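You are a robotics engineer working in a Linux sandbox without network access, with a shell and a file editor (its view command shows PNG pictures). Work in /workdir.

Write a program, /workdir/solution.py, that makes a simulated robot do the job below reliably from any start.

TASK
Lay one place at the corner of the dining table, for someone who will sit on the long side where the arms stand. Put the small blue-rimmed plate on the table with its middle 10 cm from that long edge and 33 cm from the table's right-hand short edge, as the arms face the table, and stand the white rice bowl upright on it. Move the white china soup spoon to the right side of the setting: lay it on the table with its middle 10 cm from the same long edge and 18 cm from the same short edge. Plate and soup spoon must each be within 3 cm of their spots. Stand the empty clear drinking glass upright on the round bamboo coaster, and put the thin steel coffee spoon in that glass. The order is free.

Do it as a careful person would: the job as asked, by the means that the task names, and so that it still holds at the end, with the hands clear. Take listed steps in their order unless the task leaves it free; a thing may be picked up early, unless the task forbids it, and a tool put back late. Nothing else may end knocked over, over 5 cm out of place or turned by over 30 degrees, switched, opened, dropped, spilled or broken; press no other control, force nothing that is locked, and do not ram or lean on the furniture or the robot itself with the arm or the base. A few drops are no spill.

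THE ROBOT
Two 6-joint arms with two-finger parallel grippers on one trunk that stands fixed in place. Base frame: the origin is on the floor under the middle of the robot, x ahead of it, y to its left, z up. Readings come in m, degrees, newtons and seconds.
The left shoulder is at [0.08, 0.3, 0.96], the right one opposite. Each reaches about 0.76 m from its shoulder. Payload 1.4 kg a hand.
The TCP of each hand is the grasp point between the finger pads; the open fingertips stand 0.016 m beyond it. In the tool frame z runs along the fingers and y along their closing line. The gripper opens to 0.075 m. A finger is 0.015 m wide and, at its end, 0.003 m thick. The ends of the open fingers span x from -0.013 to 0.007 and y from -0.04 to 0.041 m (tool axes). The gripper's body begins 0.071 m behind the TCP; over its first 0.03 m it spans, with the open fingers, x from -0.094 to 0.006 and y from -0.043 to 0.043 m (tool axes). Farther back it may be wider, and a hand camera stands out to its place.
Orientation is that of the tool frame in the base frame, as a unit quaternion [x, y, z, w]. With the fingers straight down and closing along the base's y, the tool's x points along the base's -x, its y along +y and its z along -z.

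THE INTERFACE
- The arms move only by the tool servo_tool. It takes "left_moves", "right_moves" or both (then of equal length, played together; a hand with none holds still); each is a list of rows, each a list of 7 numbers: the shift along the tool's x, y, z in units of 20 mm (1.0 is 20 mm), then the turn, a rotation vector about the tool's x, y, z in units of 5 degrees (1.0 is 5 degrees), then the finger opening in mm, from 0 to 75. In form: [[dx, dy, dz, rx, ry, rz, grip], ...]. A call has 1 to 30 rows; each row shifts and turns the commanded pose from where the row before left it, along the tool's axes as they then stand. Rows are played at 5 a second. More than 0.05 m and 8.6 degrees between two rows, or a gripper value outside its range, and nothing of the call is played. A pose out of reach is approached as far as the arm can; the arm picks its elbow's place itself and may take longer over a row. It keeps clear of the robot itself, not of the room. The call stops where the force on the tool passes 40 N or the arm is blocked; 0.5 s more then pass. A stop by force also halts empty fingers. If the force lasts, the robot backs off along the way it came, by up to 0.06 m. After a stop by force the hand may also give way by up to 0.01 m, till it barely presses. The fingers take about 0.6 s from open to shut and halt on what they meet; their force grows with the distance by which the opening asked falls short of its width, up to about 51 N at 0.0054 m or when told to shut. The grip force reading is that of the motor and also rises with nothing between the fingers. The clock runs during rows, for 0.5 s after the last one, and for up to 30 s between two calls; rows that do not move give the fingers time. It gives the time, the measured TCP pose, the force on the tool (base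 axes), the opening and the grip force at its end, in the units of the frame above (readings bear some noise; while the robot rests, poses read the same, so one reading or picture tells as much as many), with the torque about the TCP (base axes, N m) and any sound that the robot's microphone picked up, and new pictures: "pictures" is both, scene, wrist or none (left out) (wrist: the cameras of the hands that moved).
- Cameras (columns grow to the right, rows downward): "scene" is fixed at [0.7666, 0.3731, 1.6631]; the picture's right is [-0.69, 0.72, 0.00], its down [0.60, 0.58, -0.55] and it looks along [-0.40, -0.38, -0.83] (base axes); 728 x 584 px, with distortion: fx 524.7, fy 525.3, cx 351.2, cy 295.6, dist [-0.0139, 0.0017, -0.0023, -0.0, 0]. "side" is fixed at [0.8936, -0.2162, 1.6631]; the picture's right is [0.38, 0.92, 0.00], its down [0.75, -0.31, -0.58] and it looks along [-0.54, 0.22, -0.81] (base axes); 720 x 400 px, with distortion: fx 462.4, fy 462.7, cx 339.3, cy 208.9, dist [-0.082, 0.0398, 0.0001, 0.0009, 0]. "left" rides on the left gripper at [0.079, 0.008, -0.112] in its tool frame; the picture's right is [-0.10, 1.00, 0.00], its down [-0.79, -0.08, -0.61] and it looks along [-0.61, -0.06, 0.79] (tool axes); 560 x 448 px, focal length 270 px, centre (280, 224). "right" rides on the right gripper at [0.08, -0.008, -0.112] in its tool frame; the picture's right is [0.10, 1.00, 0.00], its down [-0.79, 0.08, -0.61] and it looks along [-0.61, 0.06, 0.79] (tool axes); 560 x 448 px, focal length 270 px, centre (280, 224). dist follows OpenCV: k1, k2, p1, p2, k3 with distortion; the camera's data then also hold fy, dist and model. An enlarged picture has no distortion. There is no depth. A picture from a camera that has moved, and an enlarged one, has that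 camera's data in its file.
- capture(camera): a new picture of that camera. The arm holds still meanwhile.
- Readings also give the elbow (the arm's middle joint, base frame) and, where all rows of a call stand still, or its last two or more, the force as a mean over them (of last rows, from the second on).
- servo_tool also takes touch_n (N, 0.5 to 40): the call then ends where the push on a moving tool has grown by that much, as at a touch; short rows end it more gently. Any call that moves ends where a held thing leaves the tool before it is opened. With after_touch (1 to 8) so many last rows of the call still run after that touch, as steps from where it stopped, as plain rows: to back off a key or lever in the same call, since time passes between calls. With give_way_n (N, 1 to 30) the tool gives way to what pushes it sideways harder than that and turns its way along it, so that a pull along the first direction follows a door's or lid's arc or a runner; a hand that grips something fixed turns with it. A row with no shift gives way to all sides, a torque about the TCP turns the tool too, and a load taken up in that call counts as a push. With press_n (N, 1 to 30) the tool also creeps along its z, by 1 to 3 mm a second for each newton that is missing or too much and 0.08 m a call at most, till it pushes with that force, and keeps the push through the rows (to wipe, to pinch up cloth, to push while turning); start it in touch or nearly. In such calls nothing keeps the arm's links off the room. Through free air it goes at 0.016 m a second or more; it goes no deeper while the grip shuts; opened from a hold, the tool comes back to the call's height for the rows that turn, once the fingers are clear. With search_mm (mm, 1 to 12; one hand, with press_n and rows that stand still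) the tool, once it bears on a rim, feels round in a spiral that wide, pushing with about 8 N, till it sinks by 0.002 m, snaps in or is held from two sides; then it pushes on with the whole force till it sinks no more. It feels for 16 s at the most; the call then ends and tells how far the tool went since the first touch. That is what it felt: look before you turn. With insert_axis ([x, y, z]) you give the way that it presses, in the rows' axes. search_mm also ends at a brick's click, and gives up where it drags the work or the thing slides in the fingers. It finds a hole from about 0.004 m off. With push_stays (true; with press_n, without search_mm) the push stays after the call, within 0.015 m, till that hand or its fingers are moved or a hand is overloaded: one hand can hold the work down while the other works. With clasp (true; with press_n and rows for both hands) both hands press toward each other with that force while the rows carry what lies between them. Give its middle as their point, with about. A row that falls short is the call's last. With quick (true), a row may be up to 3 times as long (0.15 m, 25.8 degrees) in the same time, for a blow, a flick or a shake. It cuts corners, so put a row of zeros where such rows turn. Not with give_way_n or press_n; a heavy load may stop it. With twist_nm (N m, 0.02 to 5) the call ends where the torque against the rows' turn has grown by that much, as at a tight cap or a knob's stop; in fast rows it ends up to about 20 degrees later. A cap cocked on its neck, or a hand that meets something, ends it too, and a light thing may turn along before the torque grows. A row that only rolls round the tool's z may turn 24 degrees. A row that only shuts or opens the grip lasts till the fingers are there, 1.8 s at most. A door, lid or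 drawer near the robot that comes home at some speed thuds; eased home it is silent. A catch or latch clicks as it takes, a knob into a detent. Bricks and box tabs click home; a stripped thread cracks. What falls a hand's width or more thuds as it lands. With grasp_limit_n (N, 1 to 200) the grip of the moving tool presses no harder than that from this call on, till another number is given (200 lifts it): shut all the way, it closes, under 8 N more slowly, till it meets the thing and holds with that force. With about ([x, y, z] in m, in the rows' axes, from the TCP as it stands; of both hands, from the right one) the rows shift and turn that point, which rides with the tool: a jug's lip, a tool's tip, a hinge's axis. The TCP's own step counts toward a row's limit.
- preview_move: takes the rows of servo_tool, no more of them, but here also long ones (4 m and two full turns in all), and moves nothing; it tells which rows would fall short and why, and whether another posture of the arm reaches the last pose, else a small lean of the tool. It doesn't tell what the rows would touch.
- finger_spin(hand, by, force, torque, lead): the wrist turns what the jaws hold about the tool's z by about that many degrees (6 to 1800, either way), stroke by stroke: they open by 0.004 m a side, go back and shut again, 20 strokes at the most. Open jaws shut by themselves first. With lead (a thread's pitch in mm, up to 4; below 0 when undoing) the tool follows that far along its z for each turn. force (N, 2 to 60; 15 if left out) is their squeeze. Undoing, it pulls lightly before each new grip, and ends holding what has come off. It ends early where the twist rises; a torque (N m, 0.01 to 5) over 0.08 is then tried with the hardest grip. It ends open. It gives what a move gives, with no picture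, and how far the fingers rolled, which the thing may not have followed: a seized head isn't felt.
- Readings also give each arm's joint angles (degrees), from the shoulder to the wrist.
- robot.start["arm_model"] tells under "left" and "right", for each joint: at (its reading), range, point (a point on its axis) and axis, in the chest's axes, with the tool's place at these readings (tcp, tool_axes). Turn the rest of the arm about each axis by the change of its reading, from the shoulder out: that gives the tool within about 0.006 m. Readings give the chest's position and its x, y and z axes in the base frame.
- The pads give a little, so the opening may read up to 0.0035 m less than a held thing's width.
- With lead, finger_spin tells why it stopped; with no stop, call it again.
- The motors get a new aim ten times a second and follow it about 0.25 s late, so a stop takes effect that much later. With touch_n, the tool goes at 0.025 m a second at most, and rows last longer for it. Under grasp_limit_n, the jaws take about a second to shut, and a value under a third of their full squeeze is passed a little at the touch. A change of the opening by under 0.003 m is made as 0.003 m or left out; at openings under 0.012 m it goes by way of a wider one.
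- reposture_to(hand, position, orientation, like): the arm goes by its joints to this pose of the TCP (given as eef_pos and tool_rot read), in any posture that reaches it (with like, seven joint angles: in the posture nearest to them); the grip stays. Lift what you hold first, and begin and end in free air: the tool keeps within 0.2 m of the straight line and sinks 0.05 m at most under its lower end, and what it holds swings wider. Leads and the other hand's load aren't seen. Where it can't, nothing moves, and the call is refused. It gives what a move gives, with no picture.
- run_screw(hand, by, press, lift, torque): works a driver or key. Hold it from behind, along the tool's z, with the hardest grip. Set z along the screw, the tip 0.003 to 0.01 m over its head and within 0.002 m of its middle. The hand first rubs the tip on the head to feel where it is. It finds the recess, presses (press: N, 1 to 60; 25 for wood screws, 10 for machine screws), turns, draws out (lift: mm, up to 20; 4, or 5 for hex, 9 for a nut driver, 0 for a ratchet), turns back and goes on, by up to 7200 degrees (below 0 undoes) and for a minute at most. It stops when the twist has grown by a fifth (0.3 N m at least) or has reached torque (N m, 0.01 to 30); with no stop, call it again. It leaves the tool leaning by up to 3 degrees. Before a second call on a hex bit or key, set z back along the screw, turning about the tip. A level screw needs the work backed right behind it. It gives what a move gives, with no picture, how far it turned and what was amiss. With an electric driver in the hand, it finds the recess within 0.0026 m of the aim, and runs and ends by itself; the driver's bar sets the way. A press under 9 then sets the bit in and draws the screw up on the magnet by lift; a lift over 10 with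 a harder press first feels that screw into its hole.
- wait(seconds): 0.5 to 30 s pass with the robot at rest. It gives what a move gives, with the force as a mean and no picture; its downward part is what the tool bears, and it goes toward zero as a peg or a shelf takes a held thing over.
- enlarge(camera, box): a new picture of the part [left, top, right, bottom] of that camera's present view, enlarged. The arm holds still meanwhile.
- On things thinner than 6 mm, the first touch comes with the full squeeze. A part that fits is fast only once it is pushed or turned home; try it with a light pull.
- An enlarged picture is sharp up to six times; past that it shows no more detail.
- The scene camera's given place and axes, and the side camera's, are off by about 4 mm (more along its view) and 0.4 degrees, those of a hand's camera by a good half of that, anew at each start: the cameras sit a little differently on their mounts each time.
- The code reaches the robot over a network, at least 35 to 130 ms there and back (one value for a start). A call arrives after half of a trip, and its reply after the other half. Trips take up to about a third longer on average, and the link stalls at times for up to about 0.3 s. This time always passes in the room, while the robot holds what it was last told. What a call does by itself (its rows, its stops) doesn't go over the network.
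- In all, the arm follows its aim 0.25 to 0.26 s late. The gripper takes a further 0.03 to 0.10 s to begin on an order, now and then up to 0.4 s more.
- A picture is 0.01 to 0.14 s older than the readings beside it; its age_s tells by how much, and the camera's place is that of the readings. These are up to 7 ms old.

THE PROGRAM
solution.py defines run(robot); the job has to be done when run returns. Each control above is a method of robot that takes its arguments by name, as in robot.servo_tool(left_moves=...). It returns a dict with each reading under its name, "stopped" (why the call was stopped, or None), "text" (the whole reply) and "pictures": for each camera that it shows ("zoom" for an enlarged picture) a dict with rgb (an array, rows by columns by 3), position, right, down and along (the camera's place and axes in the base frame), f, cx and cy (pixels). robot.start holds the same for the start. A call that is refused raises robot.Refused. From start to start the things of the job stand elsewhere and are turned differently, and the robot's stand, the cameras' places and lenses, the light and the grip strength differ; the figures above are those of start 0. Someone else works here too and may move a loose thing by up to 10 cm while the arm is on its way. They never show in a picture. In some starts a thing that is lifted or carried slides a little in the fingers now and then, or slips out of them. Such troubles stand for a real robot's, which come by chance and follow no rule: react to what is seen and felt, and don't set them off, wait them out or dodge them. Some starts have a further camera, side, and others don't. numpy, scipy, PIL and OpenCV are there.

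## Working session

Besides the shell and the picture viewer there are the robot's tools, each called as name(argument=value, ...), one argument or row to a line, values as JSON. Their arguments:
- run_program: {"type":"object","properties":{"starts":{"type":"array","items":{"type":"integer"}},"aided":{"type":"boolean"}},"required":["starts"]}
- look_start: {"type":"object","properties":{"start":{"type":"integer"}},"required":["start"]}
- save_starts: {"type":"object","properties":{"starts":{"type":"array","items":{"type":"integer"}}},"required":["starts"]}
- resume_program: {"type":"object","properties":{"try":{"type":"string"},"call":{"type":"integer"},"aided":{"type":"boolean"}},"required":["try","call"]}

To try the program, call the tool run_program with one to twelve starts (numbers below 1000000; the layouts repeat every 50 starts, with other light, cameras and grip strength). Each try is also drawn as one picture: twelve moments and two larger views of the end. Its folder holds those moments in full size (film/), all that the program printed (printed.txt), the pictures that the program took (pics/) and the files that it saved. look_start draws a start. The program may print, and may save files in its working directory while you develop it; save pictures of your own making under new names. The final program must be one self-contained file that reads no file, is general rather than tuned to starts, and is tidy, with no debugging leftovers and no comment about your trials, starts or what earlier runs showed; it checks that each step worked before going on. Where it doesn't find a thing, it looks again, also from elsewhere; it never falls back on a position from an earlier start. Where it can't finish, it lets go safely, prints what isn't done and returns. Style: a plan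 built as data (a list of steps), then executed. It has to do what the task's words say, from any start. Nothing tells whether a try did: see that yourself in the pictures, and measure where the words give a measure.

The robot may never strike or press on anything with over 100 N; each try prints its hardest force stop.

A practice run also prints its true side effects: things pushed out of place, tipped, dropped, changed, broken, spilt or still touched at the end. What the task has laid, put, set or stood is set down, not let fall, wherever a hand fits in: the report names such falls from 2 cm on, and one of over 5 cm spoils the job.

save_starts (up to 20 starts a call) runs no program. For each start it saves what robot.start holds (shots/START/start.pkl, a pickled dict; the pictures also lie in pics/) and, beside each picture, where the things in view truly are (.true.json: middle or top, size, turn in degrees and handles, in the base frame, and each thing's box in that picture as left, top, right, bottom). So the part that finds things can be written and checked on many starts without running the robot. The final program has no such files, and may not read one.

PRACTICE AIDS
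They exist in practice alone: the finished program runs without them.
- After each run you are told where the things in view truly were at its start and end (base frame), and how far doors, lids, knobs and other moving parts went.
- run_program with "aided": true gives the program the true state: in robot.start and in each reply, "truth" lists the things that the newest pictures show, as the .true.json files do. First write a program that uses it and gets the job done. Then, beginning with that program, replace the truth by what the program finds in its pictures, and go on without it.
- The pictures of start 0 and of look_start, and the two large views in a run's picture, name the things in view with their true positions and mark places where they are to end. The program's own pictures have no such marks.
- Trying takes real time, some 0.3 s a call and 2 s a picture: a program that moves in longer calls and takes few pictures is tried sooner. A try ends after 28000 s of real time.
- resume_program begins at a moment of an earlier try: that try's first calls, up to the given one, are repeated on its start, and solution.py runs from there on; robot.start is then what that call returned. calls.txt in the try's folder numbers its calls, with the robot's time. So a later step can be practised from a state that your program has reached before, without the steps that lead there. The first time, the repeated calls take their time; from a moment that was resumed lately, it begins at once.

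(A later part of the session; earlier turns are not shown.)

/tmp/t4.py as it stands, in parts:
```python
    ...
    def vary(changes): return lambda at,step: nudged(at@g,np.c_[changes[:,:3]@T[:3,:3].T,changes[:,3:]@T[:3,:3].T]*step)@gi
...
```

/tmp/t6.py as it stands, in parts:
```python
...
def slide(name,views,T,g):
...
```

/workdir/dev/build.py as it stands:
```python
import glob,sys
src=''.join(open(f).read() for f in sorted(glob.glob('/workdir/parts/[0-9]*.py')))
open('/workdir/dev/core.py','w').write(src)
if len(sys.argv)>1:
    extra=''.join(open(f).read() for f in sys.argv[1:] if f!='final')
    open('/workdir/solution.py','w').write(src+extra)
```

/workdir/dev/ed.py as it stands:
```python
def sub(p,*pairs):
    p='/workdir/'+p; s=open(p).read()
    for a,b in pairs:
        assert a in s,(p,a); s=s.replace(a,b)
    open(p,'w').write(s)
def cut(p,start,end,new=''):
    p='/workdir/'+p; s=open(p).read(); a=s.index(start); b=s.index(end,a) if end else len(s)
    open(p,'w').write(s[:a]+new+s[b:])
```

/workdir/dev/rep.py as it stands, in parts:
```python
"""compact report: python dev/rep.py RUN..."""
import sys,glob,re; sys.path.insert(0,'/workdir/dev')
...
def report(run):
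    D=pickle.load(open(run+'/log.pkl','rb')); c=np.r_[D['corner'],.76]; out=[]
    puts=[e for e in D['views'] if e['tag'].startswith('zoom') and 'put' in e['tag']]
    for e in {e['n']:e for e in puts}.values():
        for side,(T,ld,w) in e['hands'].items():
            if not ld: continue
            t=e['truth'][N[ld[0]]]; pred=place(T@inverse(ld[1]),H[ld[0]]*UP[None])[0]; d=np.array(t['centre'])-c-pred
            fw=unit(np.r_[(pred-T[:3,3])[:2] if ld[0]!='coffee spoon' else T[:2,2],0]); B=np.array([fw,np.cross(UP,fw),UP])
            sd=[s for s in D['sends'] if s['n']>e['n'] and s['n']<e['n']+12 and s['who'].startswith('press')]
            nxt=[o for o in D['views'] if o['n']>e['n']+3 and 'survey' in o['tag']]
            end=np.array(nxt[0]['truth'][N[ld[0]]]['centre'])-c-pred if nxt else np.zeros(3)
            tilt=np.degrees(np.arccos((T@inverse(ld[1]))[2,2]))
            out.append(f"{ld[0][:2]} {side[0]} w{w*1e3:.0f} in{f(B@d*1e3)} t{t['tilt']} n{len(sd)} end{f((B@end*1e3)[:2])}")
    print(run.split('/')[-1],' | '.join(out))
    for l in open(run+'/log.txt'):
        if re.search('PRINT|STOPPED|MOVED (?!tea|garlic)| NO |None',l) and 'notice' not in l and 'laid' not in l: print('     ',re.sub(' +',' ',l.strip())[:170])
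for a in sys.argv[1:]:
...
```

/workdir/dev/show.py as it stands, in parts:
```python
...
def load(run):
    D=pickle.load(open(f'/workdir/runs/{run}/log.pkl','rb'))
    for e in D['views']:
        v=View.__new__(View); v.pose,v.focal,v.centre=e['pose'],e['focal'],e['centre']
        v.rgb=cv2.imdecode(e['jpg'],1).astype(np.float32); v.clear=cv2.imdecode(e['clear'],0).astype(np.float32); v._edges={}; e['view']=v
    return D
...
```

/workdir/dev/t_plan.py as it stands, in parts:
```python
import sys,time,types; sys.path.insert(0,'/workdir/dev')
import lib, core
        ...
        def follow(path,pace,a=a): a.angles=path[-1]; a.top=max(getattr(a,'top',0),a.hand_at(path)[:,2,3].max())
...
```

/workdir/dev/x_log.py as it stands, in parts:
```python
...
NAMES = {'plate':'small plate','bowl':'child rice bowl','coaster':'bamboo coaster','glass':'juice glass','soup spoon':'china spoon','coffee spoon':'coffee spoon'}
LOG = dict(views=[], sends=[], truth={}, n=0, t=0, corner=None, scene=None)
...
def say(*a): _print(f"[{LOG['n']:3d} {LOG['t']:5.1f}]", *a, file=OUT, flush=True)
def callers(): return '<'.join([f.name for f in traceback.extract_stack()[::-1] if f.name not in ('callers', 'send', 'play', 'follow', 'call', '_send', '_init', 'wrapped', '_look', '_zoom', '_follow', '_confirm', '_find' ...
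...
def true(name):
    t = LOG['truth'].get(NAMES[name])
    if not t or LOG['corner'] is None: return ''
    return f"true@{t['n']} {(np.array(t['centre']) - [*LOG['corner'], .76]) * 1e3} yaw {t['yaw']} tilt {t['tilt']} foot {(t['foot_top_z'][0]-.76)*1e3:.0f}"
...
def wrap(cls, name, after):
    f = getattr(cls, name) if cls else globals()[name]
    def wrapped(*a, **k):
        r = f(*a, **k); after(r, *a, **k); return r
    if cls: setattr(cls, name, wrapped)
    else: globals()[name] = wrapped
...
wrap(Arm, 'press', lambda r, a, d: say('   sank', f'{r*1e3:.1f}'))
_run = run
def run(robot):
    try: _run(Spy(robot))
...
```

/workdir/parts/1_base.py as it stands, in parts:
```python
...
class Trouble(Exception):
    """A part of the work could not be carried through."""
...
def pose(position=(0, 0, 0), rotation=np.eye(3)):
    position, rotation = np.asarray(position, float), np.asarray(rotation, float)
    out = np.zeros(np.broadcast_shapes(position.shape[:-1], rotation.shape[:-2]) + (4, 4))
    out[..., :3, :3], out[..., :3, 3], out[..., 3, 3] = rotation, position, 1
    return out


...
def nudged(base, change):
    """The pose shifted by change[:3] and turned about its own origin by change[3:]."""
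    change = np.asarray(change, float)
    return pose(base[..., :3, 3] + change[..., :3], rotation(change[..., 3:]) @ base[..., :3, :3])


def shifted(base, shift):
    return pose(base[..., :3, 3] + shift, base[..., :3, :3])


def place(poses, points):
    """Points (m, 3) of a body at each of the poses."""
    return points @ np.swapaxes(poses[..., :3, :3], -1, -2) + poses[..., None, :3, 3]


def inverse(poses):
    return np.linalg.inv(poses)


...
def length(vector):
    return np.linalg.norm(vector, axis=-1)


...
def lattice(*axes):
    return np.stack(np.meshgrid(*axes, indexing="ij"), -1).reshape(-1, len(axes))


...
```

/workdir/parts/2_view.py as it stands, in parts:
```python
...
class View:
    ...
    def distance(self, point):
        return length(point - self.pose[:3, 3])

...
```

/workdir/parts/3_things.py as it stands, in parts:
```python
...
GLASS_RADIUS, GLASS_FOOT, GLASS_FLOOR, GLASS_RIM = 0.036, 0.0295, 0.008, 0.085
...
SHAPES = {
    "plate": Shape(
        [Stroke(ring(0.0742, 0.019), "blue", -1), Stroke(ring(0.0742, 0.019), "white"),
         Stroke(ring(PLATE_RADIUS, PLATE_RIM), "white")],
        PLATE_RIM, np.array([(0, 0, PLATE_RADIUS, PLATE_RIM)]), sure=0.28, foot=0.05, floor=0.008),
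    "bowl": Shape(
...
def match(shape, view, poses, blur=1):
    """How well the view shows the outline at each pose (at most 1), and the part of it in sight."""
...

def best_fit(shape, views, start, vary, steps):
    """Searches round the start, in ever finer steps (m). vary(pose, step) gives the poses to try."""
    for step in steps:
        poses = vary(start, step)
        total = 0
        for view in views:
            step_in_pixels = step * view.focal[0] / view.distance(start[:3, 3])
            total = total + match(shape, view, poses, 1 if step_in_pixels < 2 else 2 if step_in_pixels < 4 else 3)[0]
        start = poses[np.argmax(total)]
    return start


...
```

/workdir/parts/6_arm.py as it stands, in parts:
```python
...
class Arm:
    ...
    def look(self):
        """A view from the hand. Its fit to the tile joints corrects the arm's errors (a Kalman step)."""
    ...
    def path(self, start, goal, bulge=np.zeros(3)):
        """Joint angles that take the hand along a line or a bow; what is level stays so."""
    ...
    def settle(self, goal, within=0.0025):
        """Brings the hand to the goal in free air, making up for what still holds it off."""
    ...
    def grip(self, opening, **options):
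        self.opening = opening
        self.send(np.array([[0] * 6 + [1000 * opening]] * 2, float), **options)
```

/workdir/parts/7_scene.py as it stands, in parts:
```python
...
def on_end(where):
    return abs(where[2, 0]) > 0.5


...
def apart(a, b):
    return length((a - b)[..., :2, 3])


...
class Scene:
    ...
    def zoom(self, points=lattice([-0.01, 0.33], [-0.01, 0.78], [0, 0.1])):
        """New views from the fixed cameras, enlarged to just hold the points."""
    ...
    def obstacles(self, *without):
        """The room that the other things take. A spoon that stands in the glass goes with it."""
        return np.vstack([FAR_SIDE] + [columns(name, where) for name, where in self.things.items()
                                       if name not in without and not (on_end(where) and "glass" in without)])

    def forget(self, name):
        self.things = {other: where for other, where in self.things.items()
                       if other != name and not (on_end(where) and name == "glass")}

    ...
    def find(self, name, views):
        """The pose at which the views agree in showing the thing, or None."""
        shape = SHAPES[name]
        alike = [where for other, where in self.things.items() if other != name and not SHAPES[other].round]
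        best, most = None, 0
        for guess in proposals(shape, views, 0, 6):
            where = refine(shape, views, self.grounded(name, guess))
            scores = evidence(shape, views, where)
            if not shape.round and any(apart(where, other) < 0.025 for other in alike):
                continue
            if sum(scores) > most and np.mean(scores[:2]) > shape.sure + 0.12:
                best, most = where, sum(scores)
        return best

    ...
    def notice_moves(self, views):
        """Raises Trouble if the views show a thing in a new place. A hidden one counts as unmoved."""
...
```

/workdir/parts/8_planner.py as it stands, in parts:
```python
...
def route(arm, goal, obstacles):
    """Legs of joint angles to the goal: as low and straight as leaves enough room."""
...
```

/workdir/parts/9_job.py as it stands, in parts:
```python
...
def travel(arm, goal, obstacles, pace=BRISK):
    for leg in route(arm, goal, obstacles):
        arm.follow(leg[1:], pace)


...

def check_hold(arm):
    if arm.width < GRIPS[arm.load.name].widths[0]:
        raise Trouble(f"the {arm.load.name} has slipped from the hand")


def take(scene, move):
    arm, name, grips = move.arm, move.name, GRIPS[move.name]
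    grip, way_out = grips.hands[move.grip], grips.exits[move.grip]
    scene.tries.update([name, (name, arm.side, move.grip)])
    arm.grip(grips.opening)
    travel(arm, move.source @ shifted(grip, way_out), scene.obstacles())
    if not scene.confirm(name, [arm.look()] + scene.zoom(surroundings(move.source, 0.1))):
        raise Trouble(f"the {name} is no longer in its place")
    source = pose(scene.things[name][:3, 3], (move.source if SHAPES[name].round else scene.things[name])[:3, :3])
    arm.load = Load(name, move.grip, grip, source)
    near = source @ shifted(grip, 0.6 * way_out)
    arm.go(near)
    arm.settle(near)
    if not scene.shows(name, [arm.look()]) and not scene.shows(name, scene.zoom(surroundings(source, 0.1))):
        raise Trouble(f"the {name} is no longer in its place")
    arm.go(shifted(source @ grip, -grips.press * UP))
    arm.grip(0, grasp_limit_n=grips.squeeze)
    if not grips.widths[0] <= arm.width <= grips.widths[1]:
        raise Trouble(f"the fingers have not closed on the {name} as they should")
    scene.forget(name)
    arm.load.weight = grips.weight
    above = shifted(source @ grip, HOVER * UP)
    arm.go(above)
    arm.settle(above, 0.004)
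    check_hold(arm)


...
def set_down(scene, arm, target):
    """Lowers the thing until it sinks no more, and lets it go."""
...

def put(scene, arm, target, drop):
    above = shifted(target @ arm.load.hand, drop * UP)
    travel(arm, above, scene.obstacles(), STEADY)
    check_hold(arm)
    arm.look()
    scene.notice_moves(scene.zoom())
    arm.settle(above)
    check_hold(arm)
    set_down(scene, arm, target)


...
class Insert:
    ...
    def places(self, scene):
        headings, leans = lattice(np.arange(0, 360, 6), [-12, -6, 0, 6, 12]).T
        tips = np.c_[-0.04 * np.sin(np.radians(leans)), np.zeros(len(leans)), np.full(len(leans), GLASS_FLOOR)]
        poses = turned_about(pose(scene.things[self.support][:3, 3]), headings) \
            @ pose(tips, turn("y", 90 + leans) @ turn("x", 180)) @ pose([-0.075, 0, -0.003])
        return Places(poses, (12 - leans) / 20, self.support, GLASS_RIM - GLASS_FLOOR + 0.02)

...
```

View /workdir/view/g.png

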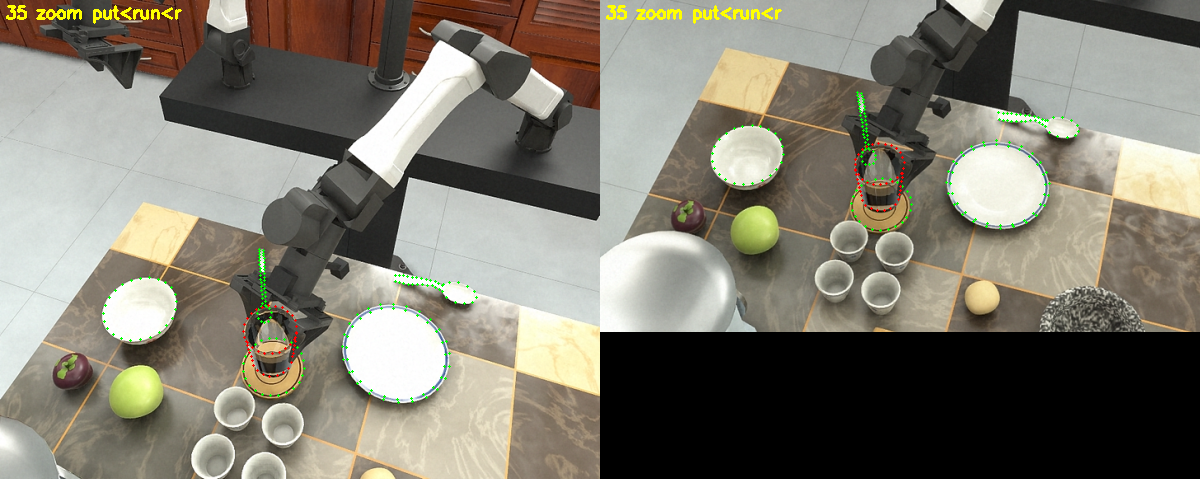

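```bash
cd /workdir && cat > /tmp/e1.py <<'EOF'
import sys; sys.path.insert(0,'/workdir/dev')
from ed import *
sub('parts/3_things.py',
('''def best_fit(shape, views, start, vary, steps):
    """Searches round the start, in ever finer steps (m). vary(pose, step) gives the poses to try."""
    for step in steps:
        poses = vary(start, step)
        total = 0
        for view in views:
            step_in_pixels = step * view.focal[0] / view.distance(start[:3, 3])
            total = total + match(shape, view, poses, 1 if step_in_pixels < 2 else 2 if step_in_pixels < 4 else 3)[0]
        start = poses[np.argmax(total)]
    return start
''','''def agreement(shape, views, poses, step):
    """The matches in all views together, for poses that lie a step (m) apart."""
    total = 0
    for view in views:
        step_in_pixels = step * view.focal[0] / view.distance(poses[:, :3, 3].mean(0))
        total = total + match(shape, view, poses, 1 if step_in_pixels < 2 else 2 if step_in_pixels < 4 else 3)[0]
    return total


def best_fit(shape, views, start, vary, steps):
    """Searches round the start in ever finer steps. vary(pose, step) gives the poses to try."""
    for step in steps:
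        poses = vary(start, step)
        start = poses[agreement(shape, views, poses, step).argmax()]
    return start
'''))
sub('parts/7_scene.py',
('''            if sum(scores) > most and np.mean(scores[:2]) > shape.sure + 0.12:
''','''            if sum(scores) > most and np.mean(scores[:2]) > shape.sure + 0.17 and np.mean(scores) > 0.8 * shape.sure:
'''))
cut('parts/9_job.py','def check_hold(arm):','def take(scene, move):','''def feel_hold(arm):
    if arm.width < GRIPS[arm.load.name].widths[0]:
        raise Trouble(f"the {arm.load.name} has slipped from the hand")


def follow_slide(scene, arm):
    """Looks whether the load has slid or turned between the fingers. If it has, the hand makes up for it."""
    feel_hold(arm)
    views = [arm.look()] + scene.zoom()
    shape, expected = SHAPES[arm.load.name], arm.hand @ inverse(arm.load.hand)
    along = np.arange(-1, 2) if on_end(expected) else np.arange(-15, 16)
    turns = np.radians([-4, 0, 4] if shape.round else np.arange(-15, 16, 1.5))
    slides = lattice(0.003 * along, 0.0015 * np.arange(-2, 3), 0.002 * np.arange(-1, 3), [0], turns, [0])
    poses = arm.hand @ nudged(pose(), slides) @ inverse(arm.load.hand)
    scores = agreement(shape, views, poses, 0.0015)
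    slight = (np.abs(slides[:, 0]) < 0.007) & (np.abs(slides[:, 4]) < np.radians(4.6))
    if scores.max() < scores[slight].max() + 0.08:
        return False
    arm.load.hand = inverse(poses[scores.argmax()]) @ arm.hand
    arm.go(expected @ arm.load.hand)
    return True


''')
sub('parts/9_job.py',
('''    arm.grip(0, grasp_limit_n=grips.squeeze)
    if not grips.widths[0] <= arm.width <= grips.widths[1]:
        raise Trouble(f"the fingers have not closed on the {name} as they should")
    scene.forget(name)
''','''    arm.grip(0, grasp_limit_n=grips.squeeze)
    scene.forget(name)
    if not grips.widths[0] <= arm.width <= grips.widths[1]:
        raise Trouble(f"the fingers have not closed on the {name} as they should")
'''),
('''    arm.settle(above, 0.004)
    check_hold(arm)
''','''    arm.settle(above, 0.004)
    follow_slide(scene, arm)
'''),
('''def put(scene, arm, target, drop):
    above = shifted(target @ arm.load.hand, drop * UP)
    travel(arm, above, scene.obstacles(), STEADY)
    check_hold(arm)
    arm.look()
    scene.notice_moves(scene.zoom())
    arm.settle(above)
    check_hold(arm)
    set_down(scene, arm, target)
''','''def carry(scene, arm, goal):
    """Takes the load to the pose stretch by stretch, and by a new route after a slide."""
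    for _ in range(5):
        legs = route(arm, goal @ arm.load.hand, scene.obstacles())
        for stretch in (part for leg in legs for part in np.array_split(leg[1:], len(leg) // 25 + 1)):
            arm.follow(stretch, STEADY)
            if follow_slide(scene, arm):
                break
        else:
            return
    raise Trouble(f"the {arm.load.name} keeps sliding in the hand")


def put(scene, arm, target, drop):
    above = shifted(target, drop * UP)
    carry(scene, arm, above)
    scene.notice_moves(scene.zoom())
    arm.settle(above @ arm.load.hand)
    feel_hold(arm)
    set_down(scene, arm, target)
'''),
('GLASS_RIM - GLASS_FLOOR + 0.02)','GLASS_RIM - GLASS_FLOOR + 0.035)'))
EOF
cat dev/ed.py; python /tmp/e1.py; grep -n "def take" -B3 parts/9_job.py; cat dev/t_plan.py dev/t_stress.py
```

```text
def sub(p,*pairs):
    p='/workdir/'+p; s=open(p).read()
    for a,b in pairs:
        assert a in s,(p,a); s=s.replace(a,b)
    open(p,'w').write(s)
def cut(p,start,end,new=''):
    p='/workdir/'+p; s=open(p).read(); a=s.index(start); b=s.index(end,a) if end else len(s)
    open(p,'w').write(s[:a]+new+s[b:])
73-    return True
74-
75-
76:def take(scene, move):
import sys,time,types; sys.path.insert(0,'/workdir/dev')
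import lib, core
from core import *
np.set_printoptions(precision=2,suppress=True,linewidth=200)
N={'plate':'small plate','bowl':'child rice bowl','coaster':'bamboo coaster','glass':'juice glass','soup spoon':'china spoon','coffee spoon':'coffee spoon'}
core.fit_mount=lambda v:v.pose
def fake(s):
    d=lib.start(s); c=lib.corner(s); T=lib.truth(s)
    sc=Scene.__new__(Scene); sc.robot=types.SimpleNamespace(start=d)
    sc.arms=[Arm(sc.robot,h,pose([*-c,-TABLE_HEIGHT])) for h in('left','right')]
    for a in sc.arms:
        def follow(path,pace,a=a): a.angles=path[-1]; a.top=max(getattr(a,'top',0),a.hand_at(path)[:,2,3].max())
        a.follow=follow; a.look=lambda:None
    sc.things={}; sc.tries=Counter()
    for a in sc.arms: park(sc,a)
    for L in LOOKOUTS:
        for a in sc.arms: look_from_above(sc,a,L[a.side])
    sc.things={n:pose([*(np.array(T[t]['centre'][:2])-c),0],turn('z',T[t]['yaw'])) for n,t in N.items()}
    return sc
def sim(sc,m):
    a=m.arm; g=GRIPS[m.name]; grip,out=g.hands[m.grip],g.exits[m.grip]
    a.opening=g.opening; travel(a,m.source@shifted(grip,out),sc.obstacles())
    a.go(shifted(m.source@grip,HOVER*UP)); a.load=Load(m.name,m.grip,grip,m.source); sc.forget(m.name); a.opening=g.widths[0]; a.top=0
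    travel(a,shifted(m.target@grip,m.places.drop*UP),sc.obstacles()); top=a.top-(m.source@grip)[2,3]
    a.go(m.target@shifted(grip,out)); a.load=None; a.opening=g.opening; sc.things[m.name]=m.target; park(sc,a)
    if on_end(m.target): sc.things[m.name]=pose(sc.things['glass'][:3,3],turn('z',heading(-m.target[:3,2])))@pose([-.024,0,.008],turn('y',36))@pose(.075*UP,turn('y',90))
    return top
def play(sc):
    line=''
    try:
        for k in range(12):
            m=next_move(sc)
            if m is None: break
            top=sim(sc,m); h=GRIPS[m.name].hands[m.grip]
            line+=f"| {m.name[:6]} {m.arm.side[0]} {m.cost:.1f} t{np.degrees(np.arccos(-h[2,2])):.0f} z{top*100:.0f} "+(f"h{heading(m.target[:3,0]):.0f} " if m.name=='soup spoon' else '')
    except Trouble as e: line+=f'TROUBLE {e}'
    return line+(' OPEN '+str([s.name for s in open_steps(sc)]) if open_steps(sc) else '')
if __name__=='__main__':
  for s in map(int,sys.argv[1:]) if sys.argv[1:] else range(40):
    t0=time.time(); print(f'{s:2d}',play(fake(s)),f'{time.time()-t0:.0f}s',flush=True)
"""offline planner stress test on synthetic layouts with a thing moved: python dev/t_stress.py first count [any]"""
import sys; sys.path.insert(0,'/workdir/dev')
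from t_plan import *
LAY=[{n:np.r_[np.array(lib.truth(s)[t]['centre'][:2])-lib.corner(s),lib.truth(s)[t]['yaw']] for n,t in N.items()} for s in range(40)]
D0=lib.start(0)
BY=np.array([(.35,.09,.025,.04),(.35,.2,.035,.06),(.325,.34,.028,.046),(.325,.41,.028,.046),(.355,.55,.025,.04)])
def at(v): return pose([v[0],v[1],0],turn('z',v[2]))
def free(things,n,w,g):
    obs=np.vstack([BY]+[columns(m,o) for m,o in things.items() if m!=n and not on_end(o)]); own=columns(n,w)
    return (length(own[:,None,:2]-obs[None,:,:2])-own[:,None,2]-obs[None,:,2]).min()>g and (own[:,:2]-own[:,2:3]*.6).min()>0
def make(seed):
    r=np.random.default_rng(seed); c=np.array([r.choice([.31,.36,.41]),r.choice([-.38,-.33,-.28])])
    sc=Scene.__new__(Scene); sc.robot=types.SimpleNamespace(start=D0); sc.tries=Counter(); sc.things={}
    sc.arms=[Arm(sc.robot,h,pose([*-c,-TABLE_HEIGHT])) for h in('left','right')]
    for a in sc.arms:
        def follow(path,pace,a=a): a.angles=path[-1]+r.normal(0,.002,6); a.top=max(getattr(a,'top',0),a.hand_at(path)[:,2,3].max())
        a.follow=follow; a.look=lambda:None; a.errors=r.normal(0,1,18)*ERROR_SIZES*.7; a.mount=shifted(a.mount,r.normal(0,.002,3))
    for a in sc.arms: park(sc,a)
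    for L in LOOKOUTS:
        for a in sc.arms: look_from_above(sc,a,L[a.side])
    sc.things={'coaster':at([.24,.36,0])}
    for n in('plate','bowl','glass','soup spoon','coffee spoon'):
        while True:
            v=LAY[r.integers(40)][n]+np.r_[r.normal(0,.006,2),r.uniform(-180,180) if n=='coffee spoon' else 0]
            if free(sc.things,n,at(v),.008): sc.things[n]=at(v); break
    return sc,r,c
def shove(sc,r,n):
    for _ in range(200):
        d=r.uniform(.04,.1)*turn('z',r.uniform(0,360))[:,0]; w=shifted(sc.things[n],d)
        if all(free(sc.things,n,shifted(sc.things[n],d*k),.008) for k in(.5,1)): sc.things[n]=w; return f'[{n} ->{w[0,3]*1e3:.0f},{w[1,3]*1e3:.0f}] '
    return ''
def trial(seed,anything=False):
    line='';worst=0; k=0
    try:
        sc,r,c=make(seed); line=f'{c} '; when=r.integers(0,6); first=dict(sc.things)
        for k in range(14):
            m=next_move(sc)
            if m is None: break
            if k==when:
                loose=[n for n,w in sc.things.items() if w[2,3]<.001 and not on_end(w) and not any(SUPPORTS.get(o)==n and v[2,3]>.001 for o,v in sc.things.items())]
                line+=shove(sc,r,r.choice(loose) if anything else m.name); continue
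            top=sim(sc,m); worst=max(worst,m.cost); line+=f"{m.name[:3]}.{m.arm.side[0]}{m.cost:.1f}z{top*100:.0f} "
    except Trouble as e: return line+f'TROUBLE {e}',9,k
    return (line+' OPEN '+str([s.name for s in open_steps(sc)]),9,k) if open_steps(sc) else (line,worst,k)
if __name__=='__main__':
    W=[]
    for seed in range(int(sys.argv[1]),int(sys.argv[1])+int(sys.argv[2])):
        line,w,k=trial(seed,len(sys.argv)>3); W.append((w,k))
        if w>4 or k>8 or sys.argv[2]=='1': print(seed,line,flush=True)
    W=np.array(W); print('worst cost pct',np.percentile(W[:,0],[50,90,99]),'rounds',np.bincount(W[:,1].astype(int)))
```

```bash
cd /workdir && cat > /tmp/e2.py <<'EOF'
import sys; sys.path.insert(0,'/workdir/dev')
from ed import *
sub('dev/x_log.py',
("_run = run\n","""HH = {'plate':.0113,'bowl':.028,'glass':.0427,'soup spoon':.009,'coffee spoon':.005}
def inhand(a):
    t = LOG['truth'].get(NAMES[a.load.name])
    if not t or LOG['corner'] is None: return np.zeros(3), -1
    c = np.array(t['centre']) - [*LOG['corner'], .76]
    return (place(inverse(a.hand), c[None])[0] - place(inverse(a.load.hand), HH[a.load.name] * UP[None])[0]) * 1e3, t['n']
def _sent(r, a, rows, **k):
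    if not (a.load and a.load.weight): LOG['off'] = np.zeros(3); return
    d, n = inhand(a)
    if n == LOG['n'] and length(d - LOG.get('off', 0)) > 5: say('TRUESLIDE', a.load.name, callers(), d, f'w {a.width*1e3:.1f}', true(a.load.name)); LOG['off'] = d
wrap(Arm, 'send', _sent)
def _agree(r, *a): LOG['agree'] = r
wrap(None, 'agreement', _agree)
_fs = follow_slide
def follow_slide(scene, arm):
    before = inhand(arm)[0]; r = _fs(scene, arm); after = inhand(arm)[0]; LOG['off'] = after
    say('SLIDE' if r else '   firm', arm.load.name, before, '->', after, f"best {LOG['agree'].max():.2f}"); return r
_run = run
"""))
sub('dev/rep.py',("'PRINT|STOPPED|","'PRINT|SLIDE|STOPPED|"),
("and 'put' in e['tag']]","and e['tag'].startswith('zoom put')]"))
EOF
python /tmp/e2.py; python dev/build.py dev/x_log.py; time python dev/t_plan.py 2>&1 | cut -c1-200 | awk '{print}' | grep -E "OPEN|TROUBLE|coffee . [2-9]|.*coffee.*coffee" 
```

```text
 3 | glass l 0.1 t50 z3 | coffee l 2.0 t15 z22 | soup s r 0.8 t40 z3 h0 | plate l 1.0 t62 z2 | bowl r 1.5 t20 z4  1s
 5 | glass r 0.1 t50 z3 | coffee r 2.0 t30 z23 | soup s r 1.1 t40 z2 h12 | plate l 0.9 t62 z3 | bowl r 1.5 t20 z4  1s
 9 | glass l 0.1 t50 z3 | coffee r 2.9 t15 z22 | soup s r 0.8 t40 z3 h0 | plate r 0.9 t62 z2 | bowl r 1.5 t20 z4  1s
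10 | glass l 0.1 t50 z3 | coffee r 1.4 t0 z3 | coffee r 0.3 t0 z22 | soup s r 1.1 t40 z2 h12 | plate l 0.9 t62 z3 | bowl r 1.5 t20 z4  4s
13 | glass r 0.1 t45 z3 | coffee r 1.4 t0 z2 | coffee r 0.3 t0 z22 | soup s r 0.4 t30 z3 h0 | plate l 0.9 t62 z2 | bowl r 1.5 t20 z4  5s
14 | glass r 0.1 t50 z3 | coffee r 1.4 t0 z2 | coffee r 0.3 t0 z22 | soup s r 0.2 t20 z3 h0 | plate l 0.9 t62 z2 | bowl r 1.5 t20 z4  5s
18 | glass l 0.1 t50 z3 | coffee r 1.3 t0 z2 | coffee r 0.3 t0 z22 | soup s r 0.3 t25 z3 h0 | plate l 1.0 t62 z2 | bowl r 1.5 t20 z4  5s
25 | glass l 0.1 t50 z3 | coffee r 2.9 t0 z2 | coffee l 0.3 t5 z22 | soup s r 0.1 t15 z3 h0 | plate l 1.0 t62 z2 | bowl r 1.5 t20 z4  4s
31 | glass r 0.1 t50 z3 | coffee r 1.4 t0 z3 | coffee r 0.3 t0 z22 | soup s r 0.5 t30 z3 h0 | plate l 0.9 t62 z3 | bowl r 1.5 t20 z4  4s
37 | glass r 0.6 t55 z3 | coffee r 2.7 t30 z23 | soup s r 1.5 t40 z2 h42 | plate r 0.9 t62 z3 | bowl r 1.5 t20 z4  1s
real	1m7.567s
user	1m4.050s
sys	0m3.644s
```

run_program(
  starts=[27,29,20,7,30,32,33,34],
  aided=true,
)

```text
start 27: the program ran to its end; ended at 345 s after 278 calls; force stops 0; side effects: none; picture: runs/019_start27/film.png
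truly, at the start (base frame, m): small plate middle [0.62, 0.17, 0.771], turned 0.0 degrees; dining table top [0.545, 0.62, 0.76], turned 0.0 degrees; child rice bowl middle [0.653, -0.243, 0.788], turned -177.0 degrees; china spoon middle [0.475, 0.175, 0.769], turned 90.0 degrees; juice glass middle [0.514, -0.268, 0.803], turned -62.0 degrees; bamboo coaster middle [0.65, -0.02, 0.763], turned 0.0 degrees; coffee spoon middle [0.517, -0.118, 0.765], turned -64.0 degrees; mangosteen middle [0.76, -0.29, 0.782], turned 0.0 degrees; guava middle [0.76, -0.18, 0.793], turned 0.0 degrees; filled dough ball middle [0.765, 0.17, 0.78], turned 0.0 degrees; stone mortar middle [0.8, 0.33, 0.796], turned 0.0 degrees; tea cup middle [0.735, -0.04, 0.783], turned 80.0 degrees; tea cup middle [0.735, 0.03, 0.783], turned 0.0 degrees
truly, at the end (base frame, m): small plate middle [0.511, -0.051, 0.771], turned -25.0 degrees; child rice bowl middle [0.513, -0.055, 0.796], turned -161.0 degrees; china spoon middle [0.511, -0.199, 0.769], turned 0.0 degrees; juice glass middle [0.645, -0.022, 0.809], turned -38.0 degrees; bamboo coaster middle [0.65, -0.02, 0.763], turned 0.0 degrees; coffee spoon middle [0.657, -0.009, 0.835], turned -151.0 degrees
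truly, parts that move: scale needle turns from 0 (shut) to 360 (open) degrees: 0.2 at the start, 0.2 to 0.2 on the way, 0.2 at the end; scale pan slides from -2 (shut) to 22 (open) mm: 0 at the start, 0 to 0 on the way, 0 at the end
[64] the coffee spoon is no longer in its place
[278] The place is laid.

start 29: the program ran to its end; ended at 248 s after 222 calls; force stops 0; side effects: none; picture: runs/019_start29/film.png
truly, at the start (base frame, m): small plate middle [0.585, 0.286, 0.771], turned 91.0 degrees; dining table top [0.495, 0.67, 0.76], turned 0.0 degrees; child rice bowl middle [0.578, -0.165, 0.788], turned 5.0 degrees; china spoon middle [0.383, 0.245, 0.769], turned 90.0 degrees; juice glass middle [0.399, -0.197, 0.803], turned 104.0 degrees; bamboo coaster middle [0.6, 0.03, 0.763], turned 0.0 degrees; coffee spoon middle [0.417, -0.052, 0.765], turned 86.0 degrees; mangosteen middle [0.71, -0.24, 0.782], turned 0.0 degrees; filled dough ball middle [0.715, 0.22, 0.78], turned 0.0 degrees; guava middle [0.71, -0.13, 0.793], turned 0.0 degrees; stone mortar middle [0.75, 0.38, 0.796], turned 0.0 degrees; tea cup middle [0.685, 0.08, 0.783], turned 0.0 degrees; tea cup middle [0.685, 0.01, 0.783], turned 80.0 degrees; tea cup middle [0.753, 0.08, 0.783], turned 40.0 degrees
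truly, at the end (base frame, m): small plate middle [0.463, -0.001, 0.771], turned 44.0 degrees; dining table top [0.495, 0.67, 0.76], turned 0.0 degrees; child rice bowl middle [0.467, 0.002, 0.796], turned 34.0 degrees; china spoon middle [0.459, -0.148, 0.769], turned 18.0 degrees; juice glass middle [0.595, 0.032, 0.809], turned 134.0 degrees; bamboo coaster middle [0.6, 0.03, 0.763], turned 0.0 degrees; coffee spoon middle [0.612, 0.028, 0.834], turned 171.0 degrees
truly, parts that move: scale needle turns from 0 (shut) to 360 (open) degrees: 0.2 at the start, 0.2 to 0.2 on the way, 0.2 at the end; scale pan slides from -2 (shut) to 22 (open) mm: 0 at the start, 0 to 0 on the way, 0 at the end; table gas stove knob turns from 0 (shut) to 150 (open) degrees: 0 at the start, 0 to 0 on the way, 0 at the end; gas lock lever turns from 0 (shut) to 90 (open) degrees: 90 at the start, 90 to 90 on the way, 90 at the end
[222] The place is laid.

start 20: the program ran to its end; ended at 264 s after 223 calls; force stops 0; side effects: none; picture: runs/019_start20/film.png
truly, at the start (base frame, m): small plate middle [0.519, 0.149, 0.771], turned -179.0 degrees; dining table top [0.495, 0.62, 0.76], turned 0.0 degrees; child rice bowl middle [0.599, -0.236, 0.788], turned 3.0 degrees; china spoon middle [0.379, 0.186, 0.769], turned 90.0 degrees; juice glass middle [0.444, -0.258, 0.803], turned 45.0 degrees; bamboo coaster middle [0.6, -0.02, 0.763], turned 0.0 degrees; coffee spoon middle [0.463, -0.089, 0.765], turned 24.0 degrees; mangosteen middle [0.71, -0.29, 0.782], turned 0.0 degrees; guava middle [0.71, -0.18, 0.793], turned 0.0 degrees; filled dough ball middle [0.715, 0.17, 0.78], turned 0.0 degrees; stone mortar middle [0.75, 0.33, 0.796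], turned 0.0 degrees; tea cup middle [0.685, -0.04, 0.783], turned 80.0 degrees; tea cup middle [0.685, 0.03, 0.783], turned 0.0 degrees; table gas stove knob middle [0.735, 0.548, 0.808], turned to 0.0 degrees (shut 0.0, open 150.0); gas lock lever middle [0.766, 0.534, 0.853], turned to 90.0 degrees (shut 0.0, open 90.0)
truly, at the end (base frame, m): small plate middle [0.458, -0.047, 0.771], turned 162.0 degrees; dining table top [0.495, 0.62, 0.76], turned 0.0 degrees; child rice bowl middle [0.464, -0.044, 0.796], turned 33.0 degrees; china spoon middle [0.46, -0.197, 0.769], turned 0.0 degrees; juice glass middle [0.595, -0.017, 0.809], turned 79.0 degrees; bamboo coaster middle [0.6, -0.02, 0.763], turned 0.0 degrees; coffee spoon middle [0.607, -0.032, 0.835], turned 145.0 degrees
truly, parts that move: table gas stove knob turns from 0 (shut) to 150 (open) degrees: 0 at the start, 0 to 0 on the way, 0 at the end; gas lock lever turns from 0 (shut) to 90 (open) degrees: 90 at the start, 90 to 90 on the way, 90 at the end; scale needle turns from 0 (shut) to 360 (open) degrees: 0.2 at the start, 0.2 to 0.2 on the way, 0.2 at the end; scale pan slides from -2 (shut) to 22 (open) mm: 0 at the start, 0 to 0 on the way, 0 at the end
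[223] The place is laid.

start 7: the program ran to its end; ended at 283 s after 246 calls; force stops 0; side effects: none; picture: runs/019_start7/film.png
truly, at the start (base frame, m): small plate middle [0.552, 0.279, 0.771], turned -180.0 degrees; dining table top [0.495, 0.72, 0.76], turned 0.0 degrees; child rice bowl middle [0.595, -0.097, 0.788], turned 88.0 degrees; china spoon middle [0.408, 0.271, 0.769], turned 90.0 degrees; juice glass middle [0.423, -0.227, 0.803], turned -150.0 degrees; bamboo coaster middle [0.6, 0.08, 0.763], turned 0.0 degrees; coffee spoon middle [0.42, 0.001, 0.765], turned -173.0 degrees; filled dough ball middle [0.715, 0.27, 0.78], turned 0.0 degrees; mangosteen middle [0.71, -0.19, 0.782], turned 0.0 degrees; tea cup middle [0.685, 0.13, 0.783], turned 0.0 degrees; stone mortar middle [0.75, 0.43, 0.796], turned 0.0 degrees; tea cup middle [0.685, 0.06, 0.783], turned 80.0 degrees; guava middle [0.71, -0.08, 0.793], turned 0.0 degrees; tea cup middle [0.753, 0.13, 0.783], turned 40.0 degrees; tea cup middle [0.753, 0.06, 0.783], turned 120.0 degrees
truly, at the end (base frame, m): small plate middle [0.46, 0.051, 0.771], turned 146.0 degrees; dining table top [0.495, 0.72, 0.76], turned 0.0 degrees; child rice bowl middle [0.457, 0.055, 0.796], turned 108.0 degrees; china spoon middle [0.459, -0.098, 0.769], turned 0.0 degrees; juice glass middle [0.598, 0.079, 0.809], turned -119.0 degrees; bamboo coaster middle [0.6, 0.08, 0.763], turned 0.0 degrees; coffee spoon middle [0.612, 0.09, 0.834], turned -151.0 degrees
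truly, parts that move: scale needle turns from 0 (shut) to 360 (open) degrees: 0.2 at the start, 0.2 to 0.2 on the way, 0.2 at the end; scale pan slides from -2 (shut) to 22 (open) mm: 0 at the start, 0 to 0 on the way, 0 at the end; table gas stove knob turns from 0 (shut) to 150 (open) degrees: 0 at the start, 0 to 0 on the way, 0 at the end
[115] stopped in row 7 (left hand): the held thing left the tool; the commanded pose is now the measured one
[246] The place is laid.

start 30: the program ran to its end; ended at 272 s after 240 calls; force stops 0; side effects: none; picture: runs/019_start30/film.png
truly, at the start (base frame, m): small plate middle [0.52, 0.22, 0.771], turned 0.0 degrees; dining table top [0.445, 0.67, 0.76], turned 0.0 degrees; child rice bowl middle [0.549, -0.159, 0.788], turned 4.0 degrees; china spoon middle [0.349, 0.141, 0.769], turned 90.0 degrees; juice glass middle [0.42, -0.271, 0.803], turned -71.0 degrees; bamboo coaster middle [0.55, 0.03, 0.763], turned 0.0 degrees; coffee spoon middle [0.399, -0.045, 0.765], turned -131.0 degrees; mangosteen middle [0.66, -0.24, 0.782], turned 0.0 degrees; filled dough ball middle [0.665, 0.22, 0.78], turned 0.0 degrees; guava middle [0.66, -0.13, 0.793], turned 0.0 degrees; stone mortar middle [0.7, 0.38, 0.796], turned 0.0 degrees; tea cup middle [0.635, 0.08, 0.783], turned 0.0 degrees; tea cup middle [0.635, 0.01, 0.783], turned 80.0 degrees; tea cup middle [0.703, 0.08, 0.783], turned 40.0 degrees; table gas stove knob middle [0.685, 0.598, 0.808], turned to 0.0 degrees (shut 0.0, open 150.0); gas lock lever middle [0.716, 0.584, 0.853], turned to 90.0 degrees (shut 0.0, open 90.0)
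truly, at the end (base frame, m): small plate middle [0.409, 0.001, 0.771], turned -46.0 degrees; dining table top [0.445, 0.67, 0.76], turned 0.0 degrees; child rice bowl middle [0.412, 0.009, 0.796], turned 26.0 degrees; china spoon middle [0.41, -0.15, 0.769], turned 0.0 degrees; juice glass middle [0.55, 0.027, 0.809], turned -41.0 degrees; bamboo coaster middle [0.55, 0.03, 0.763], turned 0.0 degrees; coffee spoon middle [0.567, 0.029, 0.835], turned 171.0 degrees
truly, parts that move: table gas stove knob turns from 0 (shut) to 150 (open) degrees: 0 at the start, 0 to 0 on the way, 0 at the end; gas lock lever turns from 0 (shut) to 90 (open) degrees: 90 at the start, 90 to 90 on the way, 90 at the end; scale needle turns from 0 (shut) to 360 (open) degrees: 0.2 at the start, 0.2 to 0.2 on the way, 0.2 at the end; scale pan slides from -2 (shut) to 22 (open) mm: 0 at the start, 0 to 0 on the way, 0 at the end
[111] the soup spoon is no longer in its place
[240] The place is laid.

start 32: the program ran to its end; ended at 235 s after 214 calls; force stops 0; side effects: none; picture: runs/019_start32/film.png
truly, at the start (base frame, m): small plate middle [0.526, 0.246, 0.771], turned -179.0 degrees; child rice bowl middle [0.588, -0.15, 0.788], turned -107.0 degrees; china spoon middle [0.401, 0.291, 0.769], turned 90.0 degrees; juice glass middle [0.444, -0.162, 0.803], turned 42.0 degrees; bamboo coaster middle [0.6, 0.08, 0.763], turned 0.0 degrees; coffee spoon middle [0.396, 0.029, 0.765], turned -100.0 degrees; filled dough ball middle [0.715, 0.27, 0.78], turned 0.0 degrees; mangosteen middle [0.71, -0.19, 0.782], turned 0.0 degrees; tea cup middle [0.685, 0.13, 0.783], turned 0.0 degrees; stone mortar middle [0.75, 0.43, 0.796], turned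 0.0 degrees; tea cup middle [0.685, 0.06, 0.783], turned 80.0 degrees; guava middle [0.71, -0.08, 0.793], turned 0.0 degrees; tea cup middle [0.753, 0.13, 0.783], turned 40.0 degrees; tea cup middle [0.753, 0.06, 0.783], turned 120.0 degrees
truly, at the end (base frame, m): small plate middle [0.46, 0.051, 0.771], turned 156.0 degrees; child rice bowl middle [0.461, 0.049, 0.796], turned -82.0 degrees; china spoon middle [0.459, -0.098, 0.769], turned -12.0 degrees; juice glass middle [0.592, 0.081, 0.809], turned 63.0 degrees; bamboo coaster middle [0.6, 0.08, 0.763], turned 0.0 degrees; coffee spoon middle [0.607, 0.088, 0.834], turned -145.0 degrees
truly, parts that move: scale needle turns from 0 (shut) to 360 (open) degrees: 0.2 at the start, 0.2 to 0.2 on the way, 0.2 at the end; scale pan slides from -2 (shut) to 22 (open) mm: 0 at the start, 0 to 0 on the way, 0 at the end
[214] The place is laid.

start 33: the program ran to its end; ended at 285 s after 262 calls; force stops 0; side effects: none; picture: runs/019_start33/film.png
truly, at the start (base frame, m): small plate middle [0.57, 0.17, 0.771], turned 0.0 degrees; dining table top [0.495, 0.62, 0.76], turned 0.0 degrees; child rice bowl middle [0.572, -0.25, 0.788], turned 84.0 degrees; china spoon middle [0.458, 0.197, 0.769], turned 90.0 degrees; juice glass middle [0.453, -0.257, 0.803], turned 166.0 degrees; bamboo coaster middle [0.6, -0.02, 0.763], turned 0.0 degrees; coffee spoon middle [0.418, -0.083, 0.765], turned -34.0 degrees; mangosteen middle [0.71, -0.29, 0.782], turned 0.0 degrees; guava middle [0.71, -0.18, 0.793], turned 0.0 degrees; filled dough ball middle [0.715, 0.17, 0.78], turned 0.0 degrees; stone mortar middle [0.75, 0.33, 0.796], turned 0.0 degrees; tea cup middle [0.685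, -0.04, 0.783], turned 80.0 degrees; tea cup middle [0.685, 0.03, 0.783], turned 0.0 degrees; table gas stove knob middle [0.735, 0.548, 0.808], turned to 0.0 degrees (shut 0.0, open 150.0); gas lock lever middle [0.766, 0.534, 0.853], turned to 90.0 degrees (shut 0.0, open 90.0)
truly, at the end (base frame, m): small plate middle [0.464, -0.049, 0.771], turned -29.0 degrees; dining table top [0.495, 0.62, 0.76], turned 0.0 degrees; child rice bowl middle [0.467, -0.051, 0.796], turned 108.0 degrees; china spoon middle [0.457, -0.201, 0.769], turned 0.0 degrees; juice glass middle [0.594, -0.019, 0.809], turned -170.0 degrees; bamboo coaster middle [0.6, -0.02, 0.763], turned 0.0 degrees; coffee spoon middle [0.611, -0.009, 0.835], turned -149.0 degrees
truly, parts that move: table gas stove knob turns from 0 (shut) to 150 (open) degrees: 0 at the start, 0 to 0 on the way, 0 at the end; gas lock lever turns from 0 (shut) to 90 (open) degrees: 90 at the start, 90 to 90 on the way, 90 at the end; scale needle turns from 0 (shut) to 360 (open) degrees: 0.2 at the start, 0.2 to 0.2 on the way, 0.2 at the end; scale pan slides from -2 (shut) to 22 (open) mm: 0 at the start, 0 to 0 on the way, 0 at the end
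[262] The place is laid.

start 34: the program ran to its end; ended at 252 s after 223 calls; force stops 0; side effects: none; picture: runs/019_start34/film.png
truly, at the start (base frame, m): small plate middle [0.52, 0.17, 0.771], turned 0.0 degrees; dining table top [0.445, 0.62, 0.76], turned 0.0 degrees; child rice bowl middle [0.532, -0.2, 0.788], turned 0.0 degrees; china spoon middle [0.365, 0.118, 0.769], turned 90.0 degrees; juice glass middle [0.39, -0.279, 0.803], turned -178.0 degrees; bamboo coaster middle [0.55, -0.02, 0.763], turned 0.0 degrees; coffee spoon middle [0.391, -0.01, 0.765], turned 4.0 degrees; mangosteen middle [0.66, -0.29, 0.782], turned 0.0 degrees; guava middle [0.66, -0.18, 0.793], turned 0.0 degrees; filled dough ball middle [0.665, 0.17, 0.78], turned 0.0 degrees; stone mortar middle [0.7, 0.33, 0.796], turned 0.0 degrees; tea cup middle [0.635, -0.04, 0.783], turned 80.0 degrees; tea cup middle [0.635, 0.03, 0.783], turned 0.0 degrees; table gas stove knob middle [0.685, 0.548, 0.808], turned to 0.0 degrees (shut 0.0, open 150.0); gas lock lever middle [0.716, 0.534, 0.853], turned to 90.0 degrees (shut 0.0, open 90.0); tea cup middle [0.703, -0.04, 0.783], turned 120.0 degrees
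truly, at the end (base frame, m): small plate middle [0.41, -0.05, 0.771], turned -36.0 degrees; dining table top [0.445, 0.62, 0.76], turned 0.0 degrees; child rice bowl middle [0.413, -0.046, 0.796], turned 21.0 degrees; china spoon middle [0.412, -0.199, 0.769], turned 18.0 degrees; juice glass middle [0.551, -0.024, 0.809], turned -148.0 degrees; bamboo coaster middle [0.55, -0.02, 0.763], turned 0.0 degrees; coffee spoon middle [0.568, -0.032, 0.835], turned 150.0 degrees; mangosteen middle [0.66, -0.29, 0.782], turned 0.0 degrees
truly, parts that move: table gas stove knob turns from 0 (shut) to 150 (open) degrees: 0 at the start, 0 to 0 on the way, 0 at the end; gas lock lever turns from 0 (shut) to 90 (open) degrees: 90 at the start, 90 to 90 on the way, 90 at the end; scale needle turns from 0 (shut) to 360 (open) degrees: 0.2 at the start, 0.2 to 0.2 on the way, 0.2 at the end; scale pan slides from -2 (shut) to 22 (open) mm: 0 at the start, 0 to 0 on the way, 0 at the end
[223] The place is laid.
```

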